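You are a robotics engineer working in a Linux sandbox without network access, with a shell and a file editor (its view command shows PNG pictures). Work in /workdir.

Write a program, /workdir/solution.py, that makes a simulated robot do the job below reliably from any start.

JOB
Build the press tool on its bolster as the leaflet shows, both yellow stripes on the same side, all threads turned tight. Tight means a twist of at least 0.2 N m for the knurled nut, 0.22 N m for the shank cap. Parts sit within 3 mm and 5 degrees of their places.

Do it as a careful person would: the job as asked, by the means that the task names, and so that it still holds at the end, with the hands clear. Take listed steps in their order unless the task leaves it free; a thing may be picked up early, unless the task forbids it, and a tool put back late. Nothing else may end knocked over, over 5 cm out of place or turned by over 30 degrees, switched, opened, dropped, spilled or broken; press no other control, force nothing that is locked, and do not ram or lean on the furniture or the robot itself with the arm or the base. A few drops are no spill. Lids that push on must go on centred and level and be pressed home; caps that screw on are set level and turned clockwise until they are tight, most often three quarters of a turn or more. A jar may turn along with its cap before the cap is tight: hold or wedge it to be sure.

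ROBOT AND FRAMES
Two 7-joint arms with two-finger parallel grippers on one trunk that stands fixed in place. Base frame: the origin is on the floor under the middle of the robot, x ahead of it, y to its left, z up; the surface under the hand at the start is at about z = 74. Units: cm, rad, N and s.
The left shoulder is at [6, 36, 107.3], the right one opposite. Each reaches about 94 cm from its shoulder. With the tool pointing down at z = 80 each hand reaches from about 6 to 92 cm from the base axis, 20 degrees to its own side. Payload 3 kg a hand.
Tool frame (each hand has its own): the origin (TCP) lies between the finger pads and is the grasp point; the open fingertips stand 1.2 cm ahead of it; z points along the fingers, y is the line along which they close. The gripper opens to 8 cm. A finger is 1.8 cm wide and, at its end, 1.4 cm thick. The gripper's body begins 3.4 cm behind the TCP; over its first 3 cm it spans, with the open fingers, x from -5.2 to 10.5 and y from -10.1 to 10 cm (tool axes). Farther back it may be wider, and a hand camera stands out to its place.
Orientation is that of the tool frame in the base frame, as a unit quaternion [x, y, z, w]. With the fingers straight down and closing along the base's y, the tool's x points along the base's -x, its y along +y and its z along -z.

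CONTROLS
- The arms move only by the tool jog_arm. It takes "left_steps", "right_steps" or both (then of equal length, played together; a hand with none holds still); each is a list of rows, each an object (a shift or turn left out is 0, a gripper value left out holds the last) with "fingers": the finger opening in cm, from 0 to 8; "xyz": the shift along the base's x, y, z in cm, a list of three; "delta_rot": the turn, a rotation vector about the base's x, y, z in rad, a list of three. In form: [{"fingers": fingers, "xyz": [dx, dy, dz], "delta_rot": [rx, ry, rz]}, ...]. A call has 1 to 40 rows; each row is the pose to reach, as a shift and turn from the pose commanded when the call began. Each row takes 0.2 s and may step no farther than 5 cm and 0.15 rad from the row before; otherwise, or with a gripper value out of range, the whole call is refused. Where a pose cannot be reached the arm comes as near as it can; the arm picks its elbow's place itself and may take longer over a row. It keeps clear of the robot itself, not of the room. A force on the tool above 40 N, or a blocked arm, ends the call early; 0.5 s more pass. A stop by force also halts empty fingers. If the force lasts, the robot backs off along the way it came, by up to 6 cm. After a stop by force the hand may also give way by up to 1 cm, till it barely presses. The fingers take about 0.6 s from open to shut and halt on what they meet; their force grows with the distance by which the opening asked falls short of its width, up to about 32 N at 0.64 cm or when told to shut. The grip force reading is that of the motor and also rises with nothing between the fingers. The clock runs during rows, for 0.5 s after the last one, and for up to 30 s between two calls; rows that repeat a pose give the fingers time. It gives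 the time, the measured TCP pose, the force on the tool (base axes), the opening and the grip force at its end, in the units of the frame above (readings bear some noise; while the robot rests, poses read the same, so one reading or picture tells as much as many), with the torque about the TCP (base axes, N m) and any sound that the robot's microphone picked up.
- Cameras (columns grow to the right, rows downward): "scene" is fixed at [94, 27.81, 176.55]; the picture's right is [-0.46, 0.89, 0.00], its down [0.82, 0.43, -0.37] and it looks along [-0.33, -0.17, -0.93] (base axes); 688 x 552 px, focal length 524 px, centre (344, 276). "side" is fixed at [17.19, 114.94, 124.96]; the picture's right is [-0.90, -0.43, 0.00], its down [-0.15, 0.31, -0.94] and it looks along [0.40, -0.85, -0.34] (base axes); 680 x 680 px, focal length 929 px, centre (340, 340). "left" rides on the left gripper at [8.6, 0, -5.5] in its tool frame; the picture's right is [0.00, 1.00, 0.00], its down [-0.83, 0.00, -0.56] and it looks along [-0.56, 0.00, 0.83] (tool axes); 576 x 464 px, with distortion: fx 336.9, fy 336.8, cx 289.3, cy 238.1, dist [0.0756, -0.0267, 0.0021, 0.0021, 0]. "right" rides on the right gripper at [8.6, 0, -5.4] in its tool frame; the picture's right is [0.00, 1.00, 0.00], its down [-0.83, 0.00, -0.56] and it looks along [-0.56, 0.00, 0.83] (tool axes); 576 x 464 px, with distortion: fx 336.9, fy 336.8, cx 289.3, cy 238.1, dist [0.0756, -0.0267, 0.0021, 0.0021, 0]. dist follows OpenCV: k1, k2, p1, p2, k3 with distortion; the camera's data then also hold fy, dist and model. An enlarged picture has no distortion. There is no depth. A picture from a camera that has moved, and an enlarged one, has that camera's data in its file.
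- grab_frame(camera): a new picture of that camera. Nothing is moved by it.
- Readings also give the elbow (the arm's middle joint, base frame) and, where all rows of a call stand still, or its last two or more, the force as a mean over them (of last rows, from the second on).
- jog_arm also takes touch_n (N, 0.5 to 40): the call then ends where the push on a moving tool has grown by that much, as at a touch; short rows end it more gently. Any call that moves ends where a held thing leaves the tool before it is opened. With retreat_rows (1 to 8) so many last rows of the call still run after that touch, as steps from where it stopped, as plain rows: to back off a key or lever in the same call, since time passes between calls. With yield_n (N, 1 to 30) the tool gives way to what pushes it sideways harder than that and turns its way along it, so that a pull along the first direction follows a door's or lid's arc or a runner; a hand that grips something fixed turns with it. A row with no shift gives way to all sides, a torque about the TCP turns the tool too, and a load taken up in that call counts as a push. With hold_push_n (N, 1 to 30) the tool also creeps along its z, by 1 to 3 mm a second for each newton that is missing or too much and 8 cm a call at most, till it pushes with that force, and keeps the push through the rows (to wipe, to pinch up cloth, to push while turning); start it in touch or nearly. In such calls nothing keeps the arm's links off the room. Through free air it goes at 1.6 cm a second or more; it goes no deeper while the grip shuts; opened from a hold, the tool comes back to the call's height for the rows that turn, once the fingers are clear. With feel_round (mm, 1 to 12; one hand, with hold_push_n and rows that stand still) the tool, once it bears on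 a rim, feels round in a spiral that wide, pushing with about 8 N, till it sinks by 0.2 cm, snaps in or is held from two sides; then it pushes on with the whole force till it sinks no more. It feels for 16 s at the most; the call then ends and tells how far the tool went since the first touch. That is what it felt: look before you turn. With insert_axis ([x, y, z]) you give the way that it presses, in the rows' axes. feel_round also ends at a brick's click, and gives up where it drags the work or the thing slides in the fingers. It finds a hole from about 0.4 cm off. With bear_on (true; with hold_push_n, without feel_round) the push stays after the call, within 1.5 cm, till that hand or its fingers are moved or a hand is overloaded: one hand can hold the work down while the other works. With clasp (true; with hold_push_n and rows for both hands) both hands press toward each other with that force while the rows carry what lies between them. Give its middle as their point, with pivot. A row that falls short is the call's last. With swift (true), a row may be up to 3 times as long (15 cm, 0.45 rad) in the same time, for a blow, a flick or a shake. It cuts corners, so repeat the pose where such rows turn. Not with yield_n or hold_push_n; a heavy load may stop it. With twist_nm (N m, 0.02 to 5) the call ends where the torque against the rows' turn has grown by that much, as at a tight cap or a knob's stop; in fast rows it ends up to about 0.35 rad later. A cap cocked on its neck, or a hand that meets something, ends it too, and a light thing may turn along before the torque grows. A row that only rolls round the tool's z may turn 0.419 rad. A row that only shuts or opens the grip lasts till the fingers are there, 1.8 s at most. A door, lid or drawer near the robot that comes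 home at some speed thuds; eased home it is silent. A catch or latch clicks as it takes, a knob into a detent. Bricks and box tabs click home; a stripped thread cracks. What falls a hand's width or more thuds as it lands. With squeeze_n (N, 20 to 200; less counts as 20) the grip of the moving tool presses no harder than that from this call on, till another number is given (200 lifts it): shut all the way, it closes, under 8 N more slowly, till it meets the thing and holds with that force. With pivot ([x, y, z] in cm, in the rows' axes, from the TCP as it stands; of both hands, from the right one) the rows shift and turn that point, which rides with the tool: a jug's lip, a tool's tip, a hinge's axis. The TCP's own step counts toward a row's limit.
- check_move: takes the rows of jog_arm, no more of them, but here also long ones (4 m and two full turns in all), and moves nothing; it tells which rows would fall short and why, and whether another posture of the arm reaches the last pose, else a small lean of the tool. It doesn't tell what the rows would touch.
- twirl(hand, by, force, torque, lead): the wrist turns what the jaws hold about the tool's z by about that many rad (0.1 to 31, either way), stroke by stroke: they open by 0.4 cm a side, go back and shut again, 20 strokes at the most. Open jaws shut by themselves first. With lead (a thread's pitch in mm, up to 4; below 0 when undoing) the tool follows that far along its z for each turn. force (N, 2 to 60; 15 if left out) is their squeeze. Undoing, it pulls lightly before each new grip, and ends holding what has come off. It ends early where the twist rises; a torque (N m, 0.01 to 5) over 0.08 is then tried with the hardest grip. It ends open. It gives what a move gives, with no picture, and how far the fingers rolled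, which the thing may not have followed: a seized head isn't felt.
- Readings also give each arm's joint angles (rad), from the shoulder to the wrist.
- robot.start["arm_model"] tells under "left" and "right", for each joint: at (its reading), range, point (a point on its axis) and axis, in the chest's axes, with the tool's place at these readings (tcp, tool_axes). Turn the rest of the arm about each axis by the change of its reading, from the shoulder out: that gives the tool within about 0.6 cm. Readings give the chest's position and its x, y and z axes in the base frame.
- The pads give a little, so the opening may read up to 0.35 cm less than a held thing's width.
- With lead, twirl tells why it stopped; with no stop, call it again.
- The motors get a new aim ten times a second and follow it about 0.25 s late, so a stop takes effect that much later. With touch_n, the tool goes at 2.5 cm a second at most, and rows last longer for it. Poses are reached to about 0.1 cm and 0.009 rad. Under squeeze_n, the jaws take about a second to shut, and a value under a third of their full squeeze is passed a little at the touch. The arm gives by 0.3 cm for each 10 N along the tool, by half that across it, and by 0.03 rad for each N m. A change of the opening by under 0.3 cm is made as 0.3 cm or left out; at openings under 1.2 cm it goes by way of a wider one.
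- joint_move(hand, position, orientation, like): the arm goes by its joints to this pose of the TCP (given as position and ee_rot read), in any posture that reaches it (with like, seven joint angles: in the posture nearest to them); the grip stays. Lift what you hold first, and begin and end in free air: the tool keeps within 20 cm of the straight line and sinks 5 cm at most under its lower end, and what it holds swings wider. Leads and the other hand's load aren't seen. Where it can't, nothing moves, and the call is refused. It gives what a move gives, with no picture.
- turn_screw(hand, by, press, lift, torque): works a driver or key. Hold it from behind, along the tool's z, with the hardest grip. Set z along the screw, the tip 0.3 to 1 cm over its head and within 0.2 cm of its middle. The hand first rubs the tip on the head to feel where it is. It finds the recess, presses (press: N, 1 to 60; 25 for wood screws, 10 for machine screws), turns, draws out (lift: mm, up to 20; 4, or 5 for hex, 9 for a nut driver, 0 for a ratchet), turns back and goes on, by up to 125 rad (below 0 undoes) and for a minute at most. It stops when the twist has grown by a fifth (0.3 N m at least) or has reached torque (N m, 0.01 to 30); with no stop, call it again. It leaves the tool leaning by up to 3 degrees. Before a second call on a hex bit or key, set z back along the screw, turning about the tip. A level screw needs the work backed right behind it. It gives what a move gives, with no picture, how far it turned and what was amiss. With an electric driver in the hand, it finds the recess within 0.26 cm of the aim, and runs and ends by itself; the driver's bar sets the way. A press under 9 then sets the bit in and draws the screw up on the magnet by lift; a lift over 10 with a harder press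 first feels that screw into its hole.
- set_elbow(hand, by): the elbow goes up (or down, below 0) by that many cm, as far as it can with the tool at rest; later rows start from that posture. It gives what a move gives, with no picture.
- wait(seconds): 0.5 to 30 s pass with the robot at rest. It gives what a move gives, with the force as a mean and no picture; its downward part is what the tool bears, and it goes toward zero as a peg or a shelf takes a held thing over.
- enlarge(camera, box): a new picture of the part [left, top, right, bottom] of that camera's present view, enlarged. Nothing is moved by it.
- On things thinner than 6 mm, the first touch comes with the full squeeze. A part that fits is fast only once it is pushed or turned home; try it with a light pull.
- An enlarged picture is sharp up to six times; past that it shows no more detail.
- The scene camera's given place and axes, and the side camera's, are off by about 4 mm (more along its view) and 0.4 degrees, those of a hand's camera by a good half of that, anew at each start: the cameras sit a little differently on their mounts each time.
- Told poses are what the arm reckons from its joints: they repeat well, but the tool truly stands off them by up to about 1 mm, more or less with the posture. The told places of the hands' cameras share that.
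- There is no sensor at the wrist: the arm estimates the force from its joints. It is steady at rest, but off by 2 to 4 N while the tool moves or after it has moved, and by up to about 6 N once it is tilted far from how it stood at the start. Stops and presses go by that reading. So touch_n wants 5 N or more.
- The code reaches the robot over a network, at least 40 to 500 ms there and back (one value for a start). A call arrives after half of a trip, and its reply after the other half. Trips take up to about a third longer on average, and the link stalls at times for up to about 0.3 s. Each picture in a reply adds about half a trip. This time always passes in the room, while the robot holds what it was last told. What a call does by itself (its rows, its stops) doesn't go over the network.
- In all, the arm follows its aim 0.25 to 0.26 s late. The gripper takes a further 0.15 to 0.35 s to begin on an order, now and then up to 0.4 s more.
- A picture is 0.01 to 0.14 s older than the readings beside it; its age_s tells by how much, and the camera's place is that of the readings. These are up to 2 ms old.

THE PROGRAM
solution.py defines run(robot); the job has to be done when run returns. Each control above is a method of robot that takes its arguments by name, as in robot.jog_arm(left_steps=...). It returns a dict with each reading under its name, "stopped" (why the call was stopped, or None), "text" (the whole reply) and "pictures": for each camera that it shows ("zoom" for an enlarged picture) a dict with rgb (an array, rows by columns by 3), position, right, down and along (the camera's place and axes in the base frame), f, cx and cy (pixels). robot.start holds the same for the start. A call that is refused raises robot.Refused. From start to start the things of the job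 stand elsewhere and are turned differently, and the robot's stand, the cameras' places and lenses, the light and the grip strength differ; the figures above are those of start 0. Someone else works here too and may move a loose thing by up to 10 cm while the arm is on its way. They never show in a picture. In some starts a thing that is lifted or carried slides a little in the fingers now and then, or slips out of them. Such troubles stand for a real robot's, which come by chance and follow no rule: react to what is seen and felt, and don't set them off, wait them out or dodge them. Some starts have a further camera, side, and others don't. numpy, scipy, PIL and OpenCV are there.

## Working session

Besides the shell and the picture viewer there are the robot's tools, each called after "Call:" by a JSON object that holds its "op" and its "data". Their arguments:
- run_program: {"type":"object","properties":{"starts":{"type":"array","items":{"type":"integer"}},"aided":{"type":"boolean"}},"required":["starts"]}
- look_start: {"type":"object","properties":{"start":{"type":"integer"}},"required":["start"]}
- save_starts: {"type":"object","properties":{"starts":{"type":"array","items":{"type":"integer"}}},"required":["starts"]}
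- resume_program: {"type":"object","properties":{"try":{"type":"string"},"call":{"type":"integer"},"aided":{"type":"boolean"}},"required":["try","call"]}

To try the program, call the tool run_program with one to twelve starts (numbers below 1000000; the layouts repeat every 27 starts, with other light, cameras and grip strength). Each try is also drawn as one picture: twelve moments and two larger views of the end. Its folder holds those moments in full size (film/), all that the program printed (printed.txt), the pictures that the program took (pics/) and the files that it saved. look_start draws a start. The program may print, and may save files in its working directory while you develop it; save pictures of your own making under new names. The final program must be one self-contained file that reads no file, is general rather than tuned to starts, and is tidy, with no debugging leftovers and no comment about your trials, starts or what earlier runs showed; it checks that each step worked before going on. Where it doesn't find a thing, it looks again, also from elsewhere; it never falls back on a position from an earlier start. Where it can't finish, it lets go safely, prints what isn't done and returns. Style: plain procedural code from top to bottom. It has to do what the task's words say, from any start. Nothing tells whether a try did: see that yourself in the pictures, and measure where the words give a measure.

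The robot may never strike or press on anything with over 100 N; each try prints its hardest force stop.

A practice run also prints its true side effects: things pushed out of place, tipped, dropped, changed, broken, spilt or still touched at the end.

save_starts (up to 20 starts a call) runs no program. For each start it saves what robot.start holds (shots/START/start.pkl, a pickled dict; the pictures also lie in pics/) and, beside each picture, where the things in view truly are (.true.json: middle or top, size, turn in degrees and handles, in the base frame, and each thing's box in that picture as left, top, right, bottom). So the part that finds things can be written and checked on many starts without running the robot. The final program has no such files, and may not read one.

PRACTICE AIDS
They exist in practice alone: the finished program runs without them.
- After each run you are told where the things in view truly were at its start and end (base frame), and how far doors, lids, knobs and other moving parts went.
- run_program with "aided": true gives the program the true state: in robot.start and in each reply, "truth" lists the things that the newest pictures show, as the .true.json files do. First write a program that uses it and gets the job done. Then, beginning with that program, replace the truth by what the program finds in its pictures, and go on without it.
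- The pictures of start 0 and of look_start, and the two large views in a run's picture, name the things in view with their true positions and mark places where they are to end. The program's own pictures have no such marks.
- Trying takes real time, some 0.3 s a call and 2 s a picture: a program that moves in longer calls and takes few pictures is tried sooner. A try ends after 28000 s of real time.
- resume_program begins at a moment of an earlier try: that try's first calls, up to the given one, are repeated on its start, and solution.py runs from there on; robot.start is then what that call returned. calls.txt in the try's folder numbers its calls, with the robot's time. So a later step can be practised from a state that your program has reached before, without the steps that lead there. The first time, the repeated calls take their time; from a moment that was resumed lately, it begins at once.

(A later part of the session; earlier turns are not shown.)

```bash
cd /workdir; cat src/7_handle.py src/8_job.py
```

```text
# ---------------------------------------------------------------- moving about and measuring

TOUCH = 7.0


def at_height(pose, z):
    return raised(pose, z - pose[2, 3])


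def others_than(thing):
    return [other for other in bench.things if other is not thing]


def safe_height():
    """A height at which the tool, with what it holds, clears all that stands on the bench."""
    hanging = norm(rig.load.held[:3, 3]) + 0.5 if rig.load else TIP
    return bench.height + max(RACK_FLOOR + HEIGHT["pillar"], HEIGHT["bolster"]) + hanging + 2.5


def fly(hand, goal, fingers=None):
    """Goes up, across and down to the goal."""
    here, safe = tool_pose(hand), safe_height()
    if here[2, 3] < safe - 0.5:
        go(hand, at_height(here, safe), stride=2.0)
    go(hand, at_height(goal, max(safe, goal[2, 3])), fingers=fingers)
    if goal[2, 3] < safe:
        go(hand, goal, stride=2.0)


def twist_of(hand):
    """How far the upper arm is rolled from its natural posture."""
    return abs(reading(hand, "joint angles")[2])


def park(hand):
    """Takes the hand out of the way, and lets the arm find its natural posture again."""
    side = SIDE_OF[hand]
    rest = hand_pose((36, 62 * side, 102), 0.7 * side)
    if miss(hand, rest) > 2:
        fly(hand, rest)
    if twist_of(hand) > 0.3:
        order("joint_move", hand=hand, position=rest[:3, 3].tolist(), like=[0.7 * side, -0.4, 0, 2.6, 0, 0.9, 0],
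              orientation=Rotation.from_matrix(rest[:3, :3]).as_quat().tolist())


def use(hand):
    """Gets this hand ready for work, and the other out of the way."""
    park(HANDS[hand == "left"])
    if twist_of(hand) > 1.2:
        log("   untwist", hand, reading(hand, "joint angles"))  #D
        park(hand)
    bench.hand = hand


def hiding(hand, view, things):
    """The shapes, with their poses, that may hide something from a hand's camera."""
    half = reading(hand, "gripper_width") / 2
    shapes = [([slab(1.9, 1.5, 0.01, -0.7, TIP + 0.05, 0, 0, side * (half + 0.72)),
                slab(2.2, 2.2, 0.01, -3.4, -0.6, 0, 0, side * (half + 1.75))], view.tool) for side in SIDES]
    return shapes + [(SHAPES[thing.kind], thing.pose) for thing in things if norm(thing.pose[:2, 3] - view.tool[:2, 3]) < 25]


def sight(hand, thing, doubt, also=()):
    """Measures where a thing on the bench is. also holds further shapes, with their poses, that may hide it."""
    view = look_at(hand, thing.kind, thing.pose, min(doubt, 1.5) + 0.3)
    others = hiding(hand, view, others_than(thing)) + list(also)
    ways = [thing.pose] + [flipped(thing.kind, thing.pose)] * (thing.kind == "nut" and doubt > 1)
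    fits = [fit_resting(thing.kind, way, view, doubt, min(0.25, doubt / 6), others, 0.03 if doubt < 2 else 0.5) for way in ways]
    pose, support = max(fits, key=lambda fit: fit[1])
    log("   ways", [round(fit[1], 2) for fit in fits]) if len(fits) > 1 else None  #D
    note("sight", thing.kind, pose, thing.pose, support, view)  #D
    check(support > 0.4, f"the {thing.kind} is not where it was")
    thing.pose = pose


def survey(steps):
    """Finds the bolster, the rack and the parts for the given steps: with the scene camera, then with the hands'."""
    wanted = ["bolster", "rack"] + [kind for kind, _ in steps]
    earlier, bench.things = bench.things, []
    find_things("scene", wanted, earlier)
    for bolster in things_of("bolster"):
        square_scene(bolster)
    for hand in HANDS:
        for y in (12, 40):
            if any(len(things_of(kind)) < wanted.count(kind) for kind in wanted):
                use(hand)
                fly(hand, hand_pose((62, y * SIDE_OF[hand], bench.height + 30), 0, -0.2), fingers=8)
                find_things(hand, wanted, earlier)
    check(things_of("bolster"), "the bolster is not to be seen")
    bench.bolster = things_of("bolster")[0]
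    log("== survey", len(bench.things), "things, height %.2f" % bench.height)  #D


def square_scene(bolster):
    """Measures the bolster with a hand, and corrects the scene camera and what it has found by the difference."""
    x, y, z = bolster.pose[:3, 3]
    hand = HANDS[int(y < 0)]
    use(hand)
    fly(hand, hand_pose((min(x - 5, 70), y, safe_height() + 4), 0), fingers=8)
    sight(hand, bolster, 2.8)
    shift = bolster.pose[:3, 3] - (x, y, z)
    for thing in others_than(bolster):
        thing.pose = shifted(thing.pose, shift)
    camera = camera_pose(rig.lens["scene"])
    rig.correction["scene"] = inv(camera) @ shifted(camera @ rig.correction["scene"], shift)
    bench.height += shift[2]


def sight_load():
    """Measures how the held part lies in the fingers, where it may have slid or turned since it was gripped."""
    hand, kind, gripped = rig.load.hand, rig.load.kind, rig.load.gripped
    view = look_at(hand, kind, tool_pose(hand) @ gripped @ level(0, 0, 0.16 * HEIGHT[kind]), 1.0)
    shape, fingers, step = SHAPES[kind], hiding(hand, view, []), 0.05
    across, up = view.tool[:3, 1], (view.tool @ gripped)[:3, 2]
    axes = frame(view.tool[:3, 3], Rotation.from_matrix(np.c_[np.cross(across, up), across, up]).as_matrix())
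    edges = visible_edges(shape, view.tool @ gripped, view, fingers)
    centred = settle([(view, edges)], view.tool @ gripped, axes, [1e-4, 0.03, 1e-4, 0.02, 1e-4, 0.01])[0]
    tries = [(axes @ frame(rotation=turn((0, pitch, 0))) @ inv(axes) @ centred, edges)
             for pitch in span(0.25, 1.5 * step / max(RADIUS[kind], norm(gripped[:3, 3])))]
    fits = []
    for slide, sideways in ((0.1, 0), (1.2, 0), (1.2, 0.8)):
        pose = search(view, tries, grid(span(sideways, step), [0], span(slide, step)) @ axes[:3, :3].T, step)[0][1]
        for reach in (0.1, 0.06):
            edges = visible_edges(shape, pose, view, fingers)
            pose, support = settle([(view, edges)], pose, axes, [sideways + 1e-4, 0.03, 0.2, 0.01, 0.05, 0.01], reach)
        fits.append((support - 0.15 * sideways - 0.04 * slide, pose))
    support, pose = max(fits, key=lambda fit: fit[0])
    note("held", kind, pose, view.tool @ gripped, support, view, visible_edges(shape, pose, view, fingers))  #D
    check(support > 0.3, f"the {kind} is not seen in the fingers")
    rig.load.held = inv(view.tool) @ pose


def height_over(hand, kind, at):
    """Measures how far over its place on the bolster a part stands; infinite if it isn't seen there."""
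    sight(hand, bench.bolster, 0.4, [(SHAPES[kind], bench.bolster.pose @ level(*at))])
    seat = bench.bolster.pose @ level(*at)
    view = look_at(hand, kind, raised(seat, 0.3), 1.2)
    others = hiding(hand, view, bench.things)
    tries = [raised(seat, z) for z in np.arange(0, ENTRY[kind] + 0.6, 0.5)]
    tries = [(pose, visible_edges(SHAPES[kind], pose, view, others)) for pose in tries]
    pose = search(view, tries, grid([0], [0], span(0.25, 0.05)), 0.1)[0][1]
    sights = [(view, visible_edges(SHAPES[kind], pose, view, others))]
    pose = settle(sights, pose, frame(pose[:3, 3]), [0.003, 0.003, 0.3, 0.003, 0.003, 0.003], 0.12)[0]
    support = settle(sights, pose, frame(pose[:3, 3]), [0.05, 0.05, 0.02, 0.03, 0.03, 0.003])[1]
    note("seated", kind, pose, seat, support, view, sights[0][1])  #D
    over = pose[2, 3] - seat[2, 3]
    flush = "button" in kind and over < SEATED  # Its empty hole has the same rim.
    return over if support > (0.63 if flush else 0.48) else np.inf


# ---------------------------------------------------------------- handling the parts

# How far over its place a part first meets what it goes on or into.
ENTRY = {"dowel": 1.6, "die plate": 4.6, "large button": 1.4, "small button": 1.4, "guide": 3.2, "stripper": 2.4,
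         "nut": 1.4, "pillar": 3.0, "spring": 8.4, "punch plate": 3.4, "thick punch": 6.8, "thin punch": 6.8, "cap": 2.1}
# How far over its place it has found all its pins and holes.
CAUGHT = {"dowel": 1.25, "die plate": 1.0, "large button": 1.1, "small button": 1.1, "guide": 1.0, "stripper": 0.55,
          "nut": 1.0, "pillar": 2.4, "spring": 3.0, "punch plate": 1.0, "thick punch": 0.66, "thin punch": 0.66, "cap": 0.85}
# How much of its height ends up in a hole, where the fingertips can't follow.
SUNK = {"large button": 1.4, "small button": 1.4, "thick punch": 6.8, "thin punch": 6.8}
PUSH_FITS = {"dowel", "large button", "small button"}
PITCH = {"nut": 0.125, "cap": 0.2}
SEATED = 0.16


def push_down(hand, z, force, idle):
    """Presses the tool straight down to the height z with at most that force, and eases off again. idle is the
    force that it reads in free air. Gives the height that it got to."""
    place = aim = centre = tool_pose(hand)[:3, 3]
    # Under load the arm bends outward, which would cock the part; the aim leans inward to make up for it.
    inward = turn((0, 0, bearing(hand, place))) @ (-0.3, 0, 0)
    for _ in range(60):
        sunk, place = place[2] - tool_pose(hand)[2, 3], tool_pose(hand)[:3, 3]
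        felt = reading(hand, "contact_force") - idle
        log("   push", place, felt, "short %.2f" % (place[2] - z))  #D
        if place[2] < z + 0.03 or felt[2] > force:
            break
        step = 0.4 if felt[2] < 3 and sunk > 0.1 and place[2] > z + 0.5 else 0.1 + force / 220
        centre = centre + (0.008 * felt[0], 0.008 * felt[1], -step)
        before, aim = aim, centre + inward * max(0, place[2] - aim[2])
        if jog(hand, [{"xyz": (aim - before).tolist()}]):
            rep(hand, "   push stopped")  #D
            return min(place[2], tool_pose(hand)[2, 3])
    jog(hand, [{"xyz": (place - aim).tolist()}])
    return place[2]


def line_up(hand, goal, points):
    """Corrects the tool until the given points of its frame are over where the goal has them."""
    for _ in range(4):
        go(hand, goal, stride=1.0)
        error = carry(tool_pose(hand), points) - carry(goal, points)
        log("   line up", error[:, :2].ravel())  #D
        if norm(error[:, :2], axis=1).max() < 0.055:
            break


def take(thing, plan):
    """Picks a thing up, for a carry like the planned one. Leaves it if, seen closely, it allows no such carry."""
    hand, kind = plan.hand, thing.kind
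    use(hand)
    fly(hand, at_height(plan.take, safe_height()), fingers=8)
    try:
        sight(hand, thing, 1.6)
    except Trouble:
        bench.mirages.append(thing)
        raise
    plan = plan_carry(kind, thing.pose, plan.goal, others_than(thing), [hand])
    if not plan:
        return
    log("== take", kind, hand, "tilt %.0f cost %.1f" % (np.degrees(norm(lean_and_yaw(hand, plan.take)[0])), plan.total), "" if is_upright(thing.pose) else "fallen, put tilt %.0f" % np.degrees(norm(lean_and_yaw(hand, plan.put)[0])))  #D
    grip = inv(thing.pose) @ plan.take
    go(hand, at_height(plan.take, tool_pose(hand)[2, 3]), fingers=open_for(plan.width))
    middle = middle_of(kind, thing.pose)[2]
    top = middle + (middle - bench.height if is_sideways(thing.pose) else HEIGHT[kind] / 2)
    go(hand, at_height(plan.take, top + TIP + 1.3), touch_n=TOUCH)
    sight(hand, thing, 0.4)
    move(hand, thing.pose @ grip, stride=0.5, touch_n=TOUCH)
    check(miss(hand, thing.pose @ grip) < 0.35, f"the fingers don't get round the {kind}")
    home = thing.pose @ level(0, 0, 0, plan.skew)
    held = inv(tool_pose(hand)) @ home
    set_fingers(hand, 0)
    rep(hand, "gripped %s %.2f" % (kind, miss(hand, thing.pose @ grip)))  #D
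    check(0.3 * plan.width < reading(hand, "gripper_width") < plan.width + 0.4, f"the fingers missed the {kind}")
    held = shifted(held, (0, -carry(held, (0, 0, grip[2, 3]))[1], 0))
    rig.load = SimpleNamespace(kind=kind, gripped=held, held=held, home=home, **vars(plan))
    bench.things, bench.taken = others_than(thing), home
    go(hand, raised(tool_pose(hand), 3.5), stride=0.6)


def tool_for(goal, like):
    """The tool pose that brings the held part to the goal; a round part leaves the tool turned like the given pose."""
    if rig.load.kind in ROUND:
        goal = goal @ level(0, 0, 0, yaw_of(inv(goal) @ like @ rig.load.held))
    return goal @ rig.load.lean @ inv(rig.load.held)


def lower(goal, like, entry, force):
    """Lowers the held part from over its entry to the goal. Gives how far over the goal it stays."""
    hand, kind, held = rig.load.hand, rig.load.kind, rig.load.held
    tool = tool_for(goal, like)
    reach = 0 if kind in ROUND else 0.7 * RADIUS[kind]
    line_up(hand, raised(tool, entry + 0.5), carry(held, [(side * reach, 0, 0) for side in SIDES]))
    idle = reading(hand, "contact_force")
    tips = carry(inv(held), [(side * PAD_HALF, 0, TIP) for side in SIDES])[:, 2].min()
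    lowest = raised(tool, max(0, SUNK.get(kind, 0) + 0.08 - tips) if entry > 2 or force > 12 else 0)
    move(hand, lowest, stride=0.5, touch_n=TOUCH)
    rep(hand, "down")  #D
    return push_down(hand, lowest[2, 3], force, idle) - tool[2, 3]


def let_go():
    hand = rig.load.hand
    set_fingers(hand, open_for(rig.load.width))
    rise = HEIGHT[rig.load.kind] - norm(rig.load.held[:3, 3]) + TIP + 2.5
    rig.load = None
    go(hand, raised(tool_pose(hand), max(rise, 4)), stride=1.0)


def set_down(goal, like):
    """Sets the held part down on the table, or back in the rack."""
    hand, kind = rig.load.hand, rig.load.kind
    entry = 2.0 if goal[2, 3] > bench.height + 0.4 else 0.3
    fly(hand, raised(tool_for(goal, like), entry + 2))
    with suppress(Trouble):
        sight_load()
    lower(goal, like, entry, 5)
    bench.things.append(SimpleNamespace(kind=kind, pose=goal))
    let_go()


def put_on(at):
    """Puts the held part on the bolster as far as the fingers can take it."""
    hand, kind, like = rig.load.hand, rig.load.kind, rig.load.put
    fly(hand, raised(tool_for(bench.bolster.pose @ level(*at), like), ENTRY[kind] + 2))
    for offset in ((0, 0), (0, 0), (0.12, 0), (-0.12, 0), (0, 0.12), (0, -0.12)):
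        if kind != "punch plate":
            sight(hand, bench.bolster, 0.8, [(SHAPES[kind], tool_pose(hand) @ rig.load.held)])
        sight_load()
        seat = bench.bolster.pose @ level(*at) @ level(*offset, 0)
        over = lower(seat, like, ENTRY[kind], 22 if kind in PUSH_FITS else 7 if kind in PITCH else 12)
        log("   over the seat %.2f" % over)  #D
        if over < CAUGHT[kind]:
            bench.over = over
            return let_go()
        go(hand, at_height(tool_pose(hand), tool_for(seat, like)[2, 3] + ENTRY[kind] + 2), stride=1.0)
    raise Trouble(f"the {kind} does not go on")


def come_over(hand, tool, height, fingers, kind, at):
    """Brings the hand to that height over a tool pose at the bolster. Gives the pose as measured from there."""
    if hand != bench.hand or miss(hand, tool) > 10:
        use(hand)
        fly(hand, raised(tool, height), fingers=fingers)
    go(hand, raised(tool, height), fingers=fingers)
    local = inv(bench.bolster.pose) @ tool
    sight(hand, bench.bolster, 0.6, [(SHAPES[kind], raised(bench.bolster.pose @ level(*at), bench.over))])
    return bench.bolster.pose @ local


def press_home(kind, at, force):
    """Presses a part home with the shut fingertips, and feels how far over its place it stays."""
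    hand, tool = plan_press(kind, bench.bolster.pose @ level(*at), bench.things)
    tool = come_over(hand, tool, bench.over + 3, 0, kind, at)
    line_up(hand, raised(tool, bench.over + 0.8), [(0, 0, TIP)])
    idle = reading(hand, "contact_force")
    move(hand, tool, stride=0.5, touch_n=TOUCH)
    bench.over = push_down(hand, tool[2, 3] - 0.3, force, idle) - tool[2, 3]
    log("   pressed to %.2f" % bench.over)  #D
    go(hand, raised(tool, bench.over + 3.5), stride=1.0)
    set_fingers(hand, 6)


def spin(hand, angle, fingers, sink, **options):
    """Sets the fingers, then turns the tool clockwise about the upright through its TCP while it sinks."""
    upright = tool_pose(hand)[2, 2] < -0.999
    shares = np.linspace(0, 1, int(np.ceil(abs(angle) / (0.35 if upright else 0.12))) + 1)[1:]
    rows = [{"fingers": float(fingers)}] + [{"xyz": [0, 0, -sink * share], "delta_rot": [0, 0, -angle * share]} for share in shares]
    before = tool_pose(hand)
    stopped = jog(hand, rows, swift=bool(upright), **options)
    rep(hand, "spin %.2f of %.2f" % (-turn_between(before, tool_pose(hand))[2], angle))  #D
    return stopped, -turn_between(before, tool_pose(hand))[2]


def tighten(kind, at):
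    """Runs a threaded part down stroke by stroke, and turns it on till the hardest grip slides over it."""
    hand, tool, stroke = plan_strokes(kind, bench.bolster.pose @ level(*at), bench.things)
    log("== tighten", kind, hand, "tilt %.0f stroke %.1f" % (np.degrees(norm(lean_and_yaw(hand, tool)[0])), stroke))  #D
    opening, lead = open_for(GRIPS[kind][1][0]), PITCH[kind] / (2 * np.pi)
    tool = come_over(hand, tool, bench.over + 3.5, opening, kind, at)
    line_up(hand, raised(tool, bench.over + 3), [(0, 0, 0)])
    go(hand, raised(tool, bench.over), stride=0.5, touch_n=TOUCH)
    left, stalls = bench.over / lead, 0
    while stalls < 2:
        check(left > -25, f"the {kind} does not get tight")
        stopped, turned = spin(hand, stroke, 0, lead * stroke * (left > 0) + 0.08, twist_nm=0.28)
        left -= turned
        bench.over = max(0, left) * lead
        stalls = stalls + 1 if stopped and turned < 0.8 else 0
        if stopped:
            set_fingers(hand, opening)
            go(hand, raised(tool, bench.over))
            if stalls == 1:
                spin(hand, min(stroke, 1.2), 0, 0)
                spin(hand, -min(stroke, 1.2), opening, 0)
        else:
            spin(hand, -stroke, opening, -0.08)
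    go(hand, raised(tool, 4.3), stride=1.0)


# ---------------------------------------------------------------- the job

# How loath to stand a pin on the bare table.
WOBBLY = {"dowel": 0.2, "thick punch": 0.3, "pillar": 0.5, "thin punch": 4}


def fetch(kind, at):
    """Picks up a part for this place. One that can't go there in one carry is first set down elsewhere,
    and so is what stands in its way."""
    for _ in range(10):
        parts = things_of(kind)
        check(parts, f"no {kind} is to be seen")
        seat = bench.bolster.pose @ level(*at)
        goal = raised(seat, 0.8 * (kind in SUNK))
        plans = [(plan_carry(kind, part.pose, goal, others_than(part)), part) for part in parts]
        plan, part = min(plans, key=lambda pair: pair[0].total if pair[0] else np.inf)
        if plan and kind == "punch plate":  # In the fingers it hides the bolster, so that is measured first.
            use(plan.hand)
            fly(plan.hand, raised(plan.put, ENTRY[kind] + 2), fingers=8)
            sight(plan.hand, bench.bolster, 0.8)
        take(*((part, plan) if plan else plan_detour(parts, goal)))
        if rig.load and plan:
            return
        if rig.load:
            set_down(rig.load.put @ inv(rig.load.lean @ rig.load.grip), rig.load.put)
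    raise Trouble(f"the {kind} can't be brought to its place")


def plan_detour(parts, goal):
    """A thing to set down elsewhere, with the plan for it: one of the parts, or what blocks it."""
    choices = []
    for part in parts:
        near = sorted((thing for thing in others_than(part) if thing.kind in GRIPS),
                      key=lambda thing: norm(thing.pose[:2, 3] - part.pose[:2, 3]) - HEIGHT[thing.kind])[:5]
        choices += [(part, blockers) for count in range(4) for blockers in combinations(near, count)]
    for part, blockers in sorted(choices, key=lambda choice: sum(1 + WOBBLY.get(thing.kind, 0) for thing in choice[1])):
        rest = [thing for thing in others_than(part) if not any(thing is blocker for blocker in blockers)]
        plan = plan_stopover(part.kind, part.pose, goal, rest)
        if plan and not blockers:
            return part, plan
        for blocker in blockers if plan else ():
            place = bench.bolster.pose @ level(*dict(STEPS)[blocker.kind])
            plan = plan_stopover(blocker.kind, blocker.pose, raised(place, 6), others_than(blocker))
            if plan:
                return blocker, plan
    raise Trouble(f"no hand can get at the {parts[0].kind}")


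def seat(kind, at):
    """Sees to it that the part on the bolster sits home, and is tight if it has a thread."""
    due = kind in PITCH or kind in PUSH_FITS
    for attempt, force in enumerate((30, 38, 45, 45, 45)):
        if not due:
            bench.over = height_over(bench.hand, kind, at)
            check(bench.over < np.inf, f"the {kind} is not seen on the bolster")
            if bench.over < SEATED + 0.03 * attempt:
                return
        if kind in PITCH:
            tighten(kind, at)
        else:
            press_home(kind, at, force)
        due = kind in PUSH_FITS and bench.over > SEATED and attempt < 3
    raise Trouble(f"the {kind} stays {bench.over:.1f} cm over its place")


def do_step(kind, at, still_needed):
    """Builds a part in. If too few of its kind lie on the bench, one may be on the bolster already."""
    if bench.over < np.inf or len(things_of(kind)) < still_needed:
        hand, tool = plan_press(kind, bench.bolster.pose @ level(*at), bench.things)
        use(hand)
        fly(hand, raised(tool, 7), fingers=8)
        bench.over = min(bench.over, height_over(hand, kind, at))
    if bench.over == np.inf:
        fetch(kind, at)
        put_on(at)
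    seat(kind, at)
    build_on(kind, at)
    bench.over = np.inf


def get_clear():
    """Puts back what a hand still holds, and parks both hands."""
    order("wait", seconds=1)
    if rig.load and reading(rig.load.hand, "gripper_width") > 0.3:
        rig.load.lean = np.eye(4)
        set_down(rig.load.home, rig.load.take)
    rig.load = None
    for hand in HANDS:
        if reading(hand, "gripper_width") < 7.7:
            set_fingers(hand, open_for(reading(hand, "gripper_width")))
        park(hand)


def run(robot):
    set_up(robot)
    for hand in HANDS:
        support = calibrate(hand)
        log("calibrated", hand, p6(rig.correction[hand]), "%.2f" % support)  #D
    steps, troubles = list(STEPS), []
    while steps and len(troubles) < 16 and troubles.count(len(steps)) < 5:
        try:
            get_clear()
            survey(steps if bench.over == np.inf else steps[1:])
            while steps:
                kind, at = steps[0]
                log("==== step", len(STEPS) - len(steps), kind, "t", rig.readings["t"], "call", _CALLS[0])  #D
                save_step(len(STEPS) - len(steps))  #D
                do_step(kind, at, sum(step[0] == kind for step in steps))
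                steps.pop(0)
        except (Trouble, robot.Refused) as trouble:
            print(f"Trouble at the {steps[0][0]}: {trouble}")
            log("!!!! TROUBLE", steps[0][0], trouble, "t", rig.readings["t"], "call", _CALLS[0])  #D
            troubles.append(len(steps))
    with suppress(Trouble, robot.Refused):
        get_clear()
    print("Not built in: " + ", ".join(kind for kind, _ in steps) if steps else "The press tool is built.")
```

```bash
cd /workdir; cat src/1_shapes.py src/2_fit.py
```

```text
"""Builds the press tool on its bolster, step by step as the leaflet shows.

Lengths are in cm and angles in rad. A pose is a 4 x 4 matrix in the robot's base frame; the
frame of a part has its origin in the middle of the part's underside.
"""
from contextlib import suppress
from itertools import combinations
from types import SimpleNamespace

import cv2
import numpy as np
from numpy.linalg import inv, norm
from scipy.spatial.transform import Rotation


# ---------------------------------------------------------------- poses

def turn(vector):
    return Rotation.from_rotvec(vector).as_matrix()


def frame(position=(0, 0, 0), rotation=None):
    pose = np.eye(4)
    pose[:3, 3] = position
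    if rotation is not None:
        pose[:3, :3] = rotation
    return pose


def level(x, y, z, yaw=0.0):
    return frame((x, y, z), turn((0, 0, yaw)))


def nudge(change):
    return frame(change[:3], turn(change[3:]))


def shifted(pose, shift):
    return frame(shift) @ pose


def raised(pose, height):
    return shifted(pose, (0, 0, height))


def carry(pose, points):
    return np.asarray(points, float) @ pose[:3, :3].T + pose[:3, 3]


def turn_between(a, b):
    """The rotation vector, in base axes, that takes pose a to pose b."""
    return Rotation.from_matrix(b[:3, :3] @ a[:3, :3].T).as_rotvec()


def yaw_of(pose):
    return np.arctan2(pose[1, 0], pose[0, 0])


def is_upright(pose):
    return pose[2, 2] > 0.7


def is_sideways(pose):
    return abs(pose[2, 2]) < 0.7


def wrap(angle):
    return (angle + np.pi) % (2 * np.pi) - np.pi


def grid(*axes):
    return np.stack(np.meshgrid(*axes, indexing="ij"), -1).reshape(-1, len(axes))


def span(half, step):
    count = int(round(half / step))
    return np.arange(-count, count + 1) * step


# ---------------------------------------------------------------- the parts

def rod(radius, foot, top, chamfer, x=0.0, y=0.0):
    return "rod", x, y, radius, radius, radius, foot, top, chamfer


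def bore(radius, foot, top, chamfer, x=0.0, y=0.0):
    return "bore", x, y, radius, radius, radius, foot, top, chamfer


def slab(length, width, corner, foot, top, chamfer, x=0.0, y=0.0):
    return "slab", x, y, length / 2, width / 2, corner, foot, top, chamfer


SIDES = (-1, 1)
PILLAR_X, PIN_X, STUD_Y, DOWEL_Y, THICK_Y, THIN_Y = 6.8, 2.7, 0.6, -1.6, 0.9, -1.2


def pin_bores(top, chamfer, xs=(-PIN_X, PIN_X)):
    return [bore(radius, 0, top, chamfer, x, y) for x in xs for radius, y in ((0.435, STUD_Y), (0.515, DOWEL_Y))]


def punch_bores(thick, thin, top, chamfer):
    return [bore(thick, 0, top, chamfer, 0, THICK_Y), bore(thin, 0, top, chamfer, 0, THIN_Y)]


SHAPES = {
    "bolster": [slab(18, 9, 0.8, 0, 2.4, 0.08)] + punch_bores(0.78, 0.38, 2.4, 0.1) + [
        piece for s in SIDES for piece in (
            rod(1.5, 2.3, 3.8, 0.1, s * PILLAR_X), bore(0.795, 0.8, 3.8, 0.155, s * PILLAR_X),
            rod(0.4, 2.275, 7.0, 0.125, s * PIN_X, STUD_Y), bore(0.5, 0.8, 2.4, 0.1, s * PIN_X, DOWEL_Y))],
    "rack": [slab(24, 5.5, 0.3, 0, 2.8, 0.08)],
    "leaflet": [slab(29.7, 42, 0.01, -0.3, 0, 0)],
    "dowel": [rod(0.5, 0, 4.6, 0.15)],
    "die plate": [slab(7.6, 5.6, 0.3, 0, 1.4, 0.06)] + pin_bores(1.4, 0.09) + punch_bores(1.12, 0.72, 1.4, 0.06),
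    "large button": [rod(1.1, 0, 1.4, 0.1), bore(0.71, 0, 1.4, 0.03)],
    "small button": [rod(0.7, 0, 1.4, 0.1), bore(0.31, 0, 1.4, 0.03)],
    "guide": [slab(2.2, 5.6, 0.3, 0, 0.8, 0.06)] + pin_bores(0.8, 0.11, xs=(0,)),
    "stripper": [slab(7.6, 5.6, 0.3, 0, 1.0, 0.06)] + pin_bores(1.0, 0.13) + punch_bores(0.74, 0.34, 1.0, 0.13),
    "nut": [rod(0.96, 0, 0.6, 0.07), rod(1.235, 0.39, 1.7, 0.09), bore(0.43, 0, 1.7, 0.065)],
    "pillar": [rod(0.8, 0, 11.4, 0.25)],
    "spring": [rod(1.4, 0, 5.0, 0.12), bore(0.845, 0, 5.0, 0.12)],
    "punch plate": [slab(17.2, 5.2, 1.0, 0, 1.6, 0.1), rod(2.2, 1.44, 2.8, 0.16)] + punch_bores(0.71, 0.31, 2.8, 0.13)
    + [bore(0.82, 0, 1.6, 0.0, s * PILLAR_X) for s in SIDES],
    "thick punch": [rod(0.7, 0, 6.9, 0.08), rod(0.95, 6.76, 7.8, 0.05)],
    "thin punch": [rod(0.3, 0, 6.9, 0.08), rod(0.6, 6.76, 7.8, 0.05)],
    "cap": [rod(2.7, 0, 2.6, 0.12), rod(1.25, 2.45, 5.4, 0.15)],
}
ROUND = {kind for kind, shape in SHAPES.items() if shape[0][0] == "rod"}
HEIGHT = {kind: max(piece[7] for piece in shape) for kind, shape in SHAPES.items()}
RADIUS = {kind: max(piece[3] if kind in ROUND else np.hypot(piece[3], piece[4]) for piece in shape)
          for kind, shape in SHAPES.items()}


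def middle_of(kind, pose):
    return carry(pose, (0, 0, HEIGHT[kind] / 2))


def flipped(kind, pose):
    return pose @ frame((0, 0, HEIGHT[kind]), turn((0, np.pi, 0)))


def extents_of(kind, rotation):
    """How far a part reaches from its middle along the three axes, when it is turned so by quarter turns."""
    halves = [RADIUS[kind]] * 2 if kind in ROUND else SHAPES[kind][0][3:5]
    return np.abs(rotation) @ (*halves, HEIGHT[kind] / 2)


def rests_of(kind):
    """The poses in which a part can lie when it has fallen over, with its middle over the origin."""
    spins = [0] if kind in ROUND else [0, np.pi / 2, -np.pi / 2]
    rotations = [turn((0, np.pi / 2, 0)) @ turn((0, 0, spin)) for spin in spins] + [turn((0, np.pi, 0))] * (kind == "nut")
    return [frame((0, 0, extents_of(kind, rotation)[2]), rotation) @ frame((0, 0, -HEIGHT[kind] / 2)) for rotation in rotations]


def shape_at(kind, at):
    return [(form, x + at[0], y + at[1], half_x, half_y, corner, foot + at[2], top + at[2], chamfer)
            for form, x, y, half_x, half_y, corner, foot, top, chamfer in SHAPES[kind]]


def build_on(kind, at):
    """Makes a part that sits at this place on the bolster a piece of the bolster's shape."""
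    SHAPES["bolster"] += shape_at(kind, at)
    HEIGHT["bolster"] = max(HEIGHT["bolster"], at[2] + HEIGHT[kind])


def outside_outline(piece, points):
    """How far the points lie outside the piece's outline as seen from above (below 0: inside)."""
    _, x, y, half_x, half_y, corner = piece[:6]
    dx = np.abs(points[..., 0] - x) - half_x + corner
    dy = np.abs(points[..., 1] - y) - half_y + corner
    return np.hypot(np.maximum(dx, 0), np.maximum(dy, 0)) + np.minimum(np.maximum(dx, dy), 0) - corner


def depth_inside(shape, points):
    """How far the points lie inside the shape (below 0: outside)."""
    solid = np.full(points.shape[:-1], np.inf)
    hollow = solid.copy()
    for piece in shape:
        foot, top, chamfer = piece[6:]
        side = outside_outline(piece, points)
        end = np.maximum(foot - points[..., 2], points[..., 2] - top)
        if piece[0] == "bore":
            hollow = np.minimum(hollow, np.maximum(side - np.clip(end + chamfer, 0, chamfer), end - 0.1))
        else:
            solid = np.minimum(solid, np.maximum(np.maximum(side, end), (side + end + chamfer) * 0.707))
    return -np.maximum(solid, -hollow)


def lines(segments, spacing):
    """Points along straight segments, and the segments' directions there."""
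    points, directions = [], []
    for a, b in np.asarray(segments, float):
        count = max(3, int(norm(b - a) / spacing))
        points.append(np.linspace(a, b, count))
        directions.append(np.tile((b - a) / norm(b - a), (count, 1)))
    return np.vstack(points), np.vstack(directions)


def rim(piece, grow, z):
    """Points and directions of the edge that runs round a piece at the height z."""
    kind, x, y, half_x, half_y, corner = piece[:6]
    if kind == "slab":
        a, b = half_x - corner, half_y - corner
        segments = [[(x - a, y + s * (half_y + grow), z), (x + a, y + s * (half_y + grow), z)] for s in SIDES]
        segments += [[(x + s * (half_x + grow), y - b, z), (x + s * (half_x + grow), y + b, z)] for s in SIDES]
        return lines(segments, 0.25 + half_x / 40)
    angle = np.linspace(0, 2 * np.pi, int(20 + 14 * half_x), endpoint=False)
    cos, sin, zero = np.cos(angle), np.sin(angle), np.zeros(len(angle))
    return np.c_[x + (half_x + grow) * cos, y + (half_x + grow) * sin, zero + z], np.c_[-sin, cos, zero]


def edges_of(shape, eye):
    """All edges of a shape, with the outlines that its rods show toward the eye."""
    found = []
    for piece in shape:
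        kind, x, y, radius, _, _, foot, top, chamfer = piece
        face, below_face = (top, top - chamfer) if eye[2] > foot else (foot, foot + chamfer)
        if kind == "bore":
            levels = {(chamfer, face), (0, below_face)}
        else:
            levels = {(-chamfer, face), (0, top - chamfer), (0, foot + chamfer)}
        found += [rim(piece, grow, z) for grow, z in sorted(levels)]
        if kind == "rod":
            facing = np.arctan2(eye[1] - y, eye[0] - x)
            spread = np.arccos(min(1.0, radius / (np.hypot(eye[0] - x, eye[1] - y) + 1e-9)))
            flanks = [(x + radius * np.cos(facing + s * spread), y + radius * np.sin(facing + s * spread))
                      for s in SIDES]
            found.append(lines([[(*at, foot + chamfer + 0.1), (*at, top - chamfer - 0.1)] for at in flanks], 0.2))
    return np.vstack([part[0] for part in found]), np.vstack([part[1] for part in found])


# The leaflet's steps: each part, and its place in the bolster's frame.
STEPS = (
    [("dowel", (s * PIN_X, DOWEL_Y, 0.8)) for s in SIDES]
    + [("die plate", (0, 0, 2.4)), ("large button", (0, THICK_Y, 2.4)), ("small button", (0, THIN_Y, 2.4))]
    + [("guide", (s * PIN_X, 0, 3.8)) for s in SIDES] + [("stripper", (0, 0, 4.6))]
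    + [("nut", (s * PIN_X, STUD_Y, 5.6)) for s in SIDES]
    + [("pillar", (s * PILLAR_X, 0, 0.8)) for s in SIDES] + [("spring", (s * PILLAR_X, 0, 3.8)) for s in SIDES]
    + [("punch plate", (0, 0, 8.8)), ("thick punch", (0, THICK_Y, 4.8)), ("thin punch", (0, THIN_Y, 4.8))]
    + [("cap", (0, 0, 10.5))])


# ---------------------------------------------------------------- fitting shapes to pictures

RAY_STEPS = np.r_[0.04, 0.08, 0.14, 0.22, np.arange(0.35, 4, 0.2), np.arange(4, 14, 0.35)]


def as_view(picture, correction=np.eye(4)):
    """An enlarged picture with its camera's corrected pose."""
    axes = Rotation.from_matrix(np.c_[picture["right"], picture["down"], picture["along"]]).as_matrix()
    rgb = np.asarray(picture["rgb"])
    return SimpleNamespace(
        rgb=rgb, camera=frame(picture["position"], axes) @ correction, f=picture["f"],
        centre=np.array([picture["cx"] - 0.5, picture["cy"] - 0.5]), size=np.array(rgb.shape[1::-1]),
        tones=cv2.GaussianBlur(20 * np.sqrt(rgb.astype(np.float32) + 8), (0, 0), 0.8))


def project(view, points):
    local = (points - view.camera[:3, 3]) @ view.camera[:3, :3]
    return local[..., :2] / np.maximum(local[..., 2:], 0.1) * view.f + view.centre


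def in_picture(view, pixels, border=4):
    return ((pixels > border) & (pixels < view.size - 1 - border)).all(-1)


def pixels_per_cm(view, point):
    return view.f / norm(point - view.camera[:3, 3])


def sample(image, pixels):
    pixels = pixels.astype(np.float32)
    return cv2.remap(image, pixels[..., 0], pixels[..., 1], cv2.INTER_LINEAR, borderMode=cv2.BORDER_REPLICATE)


def hidden(shape, points, eye):
    """Which points the shape hides from the eye, all given in the shape's frame."""
    rays = (eye - points) / norm(eye - points, axis=1, keepdims=True)
    marched = points[:, None] + rays[:, None] * RAY_STEPS[:, None]
    low = np.min([(p[1] - p[3], p[2] - p[4], p[6]) for p in shape], 0)
    high = np.max([(p[1] + p[3], p[2] + p[4], p[7]) for p in shape], 0)
    near = ((marched > low) & (marched < high)).all(-1)
    blocked = np.zeros(near.shape, bool)
    blocked[near] = depth_inside(shape, marched[near]) > 0.008
    return blocked.any(1)


def visible_edges(shape, pose, view, others=()):
    """The shape's edges (in its own frame) that nothing hides. others holds (shape, pose) pairs."""
    points, directions = edges_of(shape, carry(inv(pose), view.camera[:3, 3]))
    for other, other_pose in [(shape, pose), *others]:
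        into = inv(other_pose)
        seen = ~hidden(other, carry(into @ pose, points), carry(into, view.camera[:3, 3]))
        points, directions = points[seen], directions[seen]
    return points, directions


def project_edges(view, pose, edges):
    """The pixels of edge points, and the edges' normals in the picture."""
    pixels = project(view, carry(pose, edges[0]))
    along = project(view, carry(pose, edges[0] + 0.01 * edges[1])) - pixels
    along /= norm(along, axis=1, keepdims=True) + 1e-12
    return pixels, along[:, ::-1] * (1, -1)


def strength_of(gradient):
    return np.clip((gradient - 1.5) / (gradient + 3), 0, 1)


def snap(view, pixels, normals, reach):
    """For each point, the offset along its normal to a clear edge nearby, and that edge's strength."""
    steps = np.arange(-int(reach) - 3, int(reach) + 4)
    across = pixels[:, None] + normals[:, None] * steps[:, None]
    along = normals[:, None, ::-1] * (1, -1)
    profile = sum(sample(view.tones, across + along * t) for t in range(-2, 3)) / 5
    gradient = norm(profile[:, 2:] - profile[:, :-2], axis=2) / 2
    before, here, after = gradient[:, :-2], gradient[:, 1:-1], gradient[:, 2:]
    peak = (here >= before) & (here > after)
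    offset = steps[2:-2] + peak * 0.5 * (before - after) / np.minimum(before - 2 * here + after, -1e-6)
    strength = peak * strength_of(here) * in_picture(view, pixels)[:, None]
    best = np.arange(len(pixels)), (strength * np.exp(-0.5 * (offset / (0.6 * reach)) ** 2)).argmax(1)
    return offset[best], strength[best]


def settle(sights, pose, axes, slack, first_reach=0.15):
    """Draws a pose onto the pictures' edges. sights holds (view, edges) pairs; slack tells how far
    the pose may be off along and about the given axes. Gives the pose and how well the edges bear it out."""
    sights = [(view, edges) for view, edges in sights if len(edges[0])]
    change, seen, borne = np.zeros(6), 0, 0.0
    local, stiffness = inv(axes) @ pose, np.diag(1 / np.square(slack))
    for reach in first_reach * np.array([1, 1, 0.6, 0.6, 0.35, 0.35, 0.2, 0.2, 0.2]):
        pose = axes @ nudge(change) @ local
        hessian, pull, seen, borne = stiffness.copy(), -stiffness @ change, 0, 0.0
        probes = [axes @ nudge(change + 1e-5 * unit) @ local for unit in np.eye(6)]
        for view, edges in sights:
            pixels, normals = project_edges(view, pose, edges)
            reach_px = max(2.0, reach * pixels_per_cm(view, pose[:3, 3]))
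            offset, strength = snap(view, pixels, normals, reach_px)
            weight = 0.4 * strength / (1 + (offset / (0.5 * reach_px)) ** 2) / (1 + (reach_px / 6) ** 2)
            slope = np.stack([((project(view, carry(probe, edges[0])) - pixels) * normals).sum(1) / 1e-5
                              for probe in probes], 1)
            hessian += slope.T @ (slope * weight[:, None])
            pull += slope.T @ (weight * offset)
            seen += in_picture(view, pixels).sum()
            borne += (np.minimum(2 * strength, 1) * np.exp(-0.5 * (offset / max(1.2, 0.5 * reach_px)) ** 2)).sum()
        change = change + np.linalg.solve(hessian, pull)
    return axes @ nudge(change) @ local, borne / max(seen, 25)


def edge_maps(view, blur):
    """For each of eight directions, how clearly the picture shows an edge across it within blur pixels."""
    dx, dy = cv2.Sobel(view.tones, cv2.CV_32F, 1, 0) / 8, cv2.Sobel(view.tones, cv2.CV_32F, 0, 1) / 8
    a = cv2.blur((dx * dx - dy * dy).sum(2), (3, 3))
    b = cv2.blur((2 * dx * dy).sum(2), (3, 3))
    size = 2 * int(np.ceil(blur)) + 1
    disc = cv2.getStructuringElement(cv2.MORPH_ELLIPSE, (size, size))
    maps = []
    for angle in np.arange(8) * np.pi / 4:
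        aligned = np.float32(np.cos(angle)) * a + np.float32(np.sin(angle)) * b
        across = np.maximum(aligned - 0.6 * np.hypot(a, b), 0) / 0.4
        maps.append(cv2.blur(cv2.dilate(strength_of(np.sqrt(across)), disc), (size, size)))
    return np.pad(np.array(maps), ((0, 0), (1, 1), (1, 1)), constant_values=0.1)


def score_shifts(view, maps, pose, edges, shifts):
    """How well the picture's edge maps bear out the edges, for each shift of the pose."""
    if len(edges[0]) == 0:
        return np.zeros(len(shifts))
    keep = np.linspace(0, len(edges[0]) - 1, min(len(edges[0]), 240)).astype(int)
    _, normals = project_edges(view, pose, (edges[0][keep], edges[1][keep]))
    sector = np.rint(np.arctan2(normals[:, 1], normals[:, 0]) / np.pi * 8).astype(int) % 8
    pixels = project(view, carry(pose, edges[0][keep]) + shifts[:, None])
    pixels = np.clip(np.rint(pixels).astype(int) + 1, 0, view.size + 1)
    return maps[sector, pixels[..., 1], pixels[..., 0]].mean(1)


def search(view, tries, shifts, step):
    """Tries each (pose, edges) pair at each shift, and gives the poses with their scores, best first."""
    maps = edge_maps(view, 0.5 * step * pixels_per_cm(view, tries[0][0][:3, 3]))
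    results = []
    for pose, edges in tries:
        scores = score_shifts(view, maps, pose, edges, shifts)
        results.append((scores.max(), shifted(pose, shifts[scores.argmax()])))
    return sorted(results, key=lambda result: -result[0])


def fit_resting(kind, pose, view, doubt, yaw_doubt, others=(), z_slack=0.1):
    """Finds a part that stands or lies as in the pose, within doubt of its place and yaw_doubt of its yaw."""
    shape, middle = SHAPES[kind], frame(middle_of(kind, pose))
    size = max(RADIUS[kind], HEIGHT[kind] / 2 * is_sideways(pose))
    yaw_doubt = 0 if kind in ROUND and not is_sideways(pose) else yaw_doubt
    step = max(0.06, doubt / 16, yaw_doubt * size / 30)
    tries = [middle @ level(0, 0, 0, yaw) @ inv(middle) @ pose for yaw in span(yaw_doubt, 1.5 * step / size)]
    edges = visible_edges(shape, pose, view, others)
    tries = [(turned, edges if yaw_doubt < 0.3 else visible_edges(shape, turned, view, others)) for turned in tries]
    results = [found for _, found in search(view, tries, grid(span(doubt, step), span(doubt, step), [0]), step)]
    slack = np.array([1, 1, z_slack, 0.003, 0.003, 0.1 if yaw_doubt else 1e-5])
    fits = []
    for found in results[:1] + [other for other in results if norm(turn_between(results[0], other)) > 1][:1]:
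        for reach in (2 * step, 0.1):
            sights = [(view, visible_edges(shape, found, view, others))]
            found, support = settle(sights, found, frame(found[:3, 3]), slack, reach)
        fits.append((found, support))
    found, support = max(fits, key=lambda fit: fit[1])
    return frame(found[:3, 3], turn(turn_between(pose, found) * (0, 0, 1)) @ pose[:3, :3]), support
```

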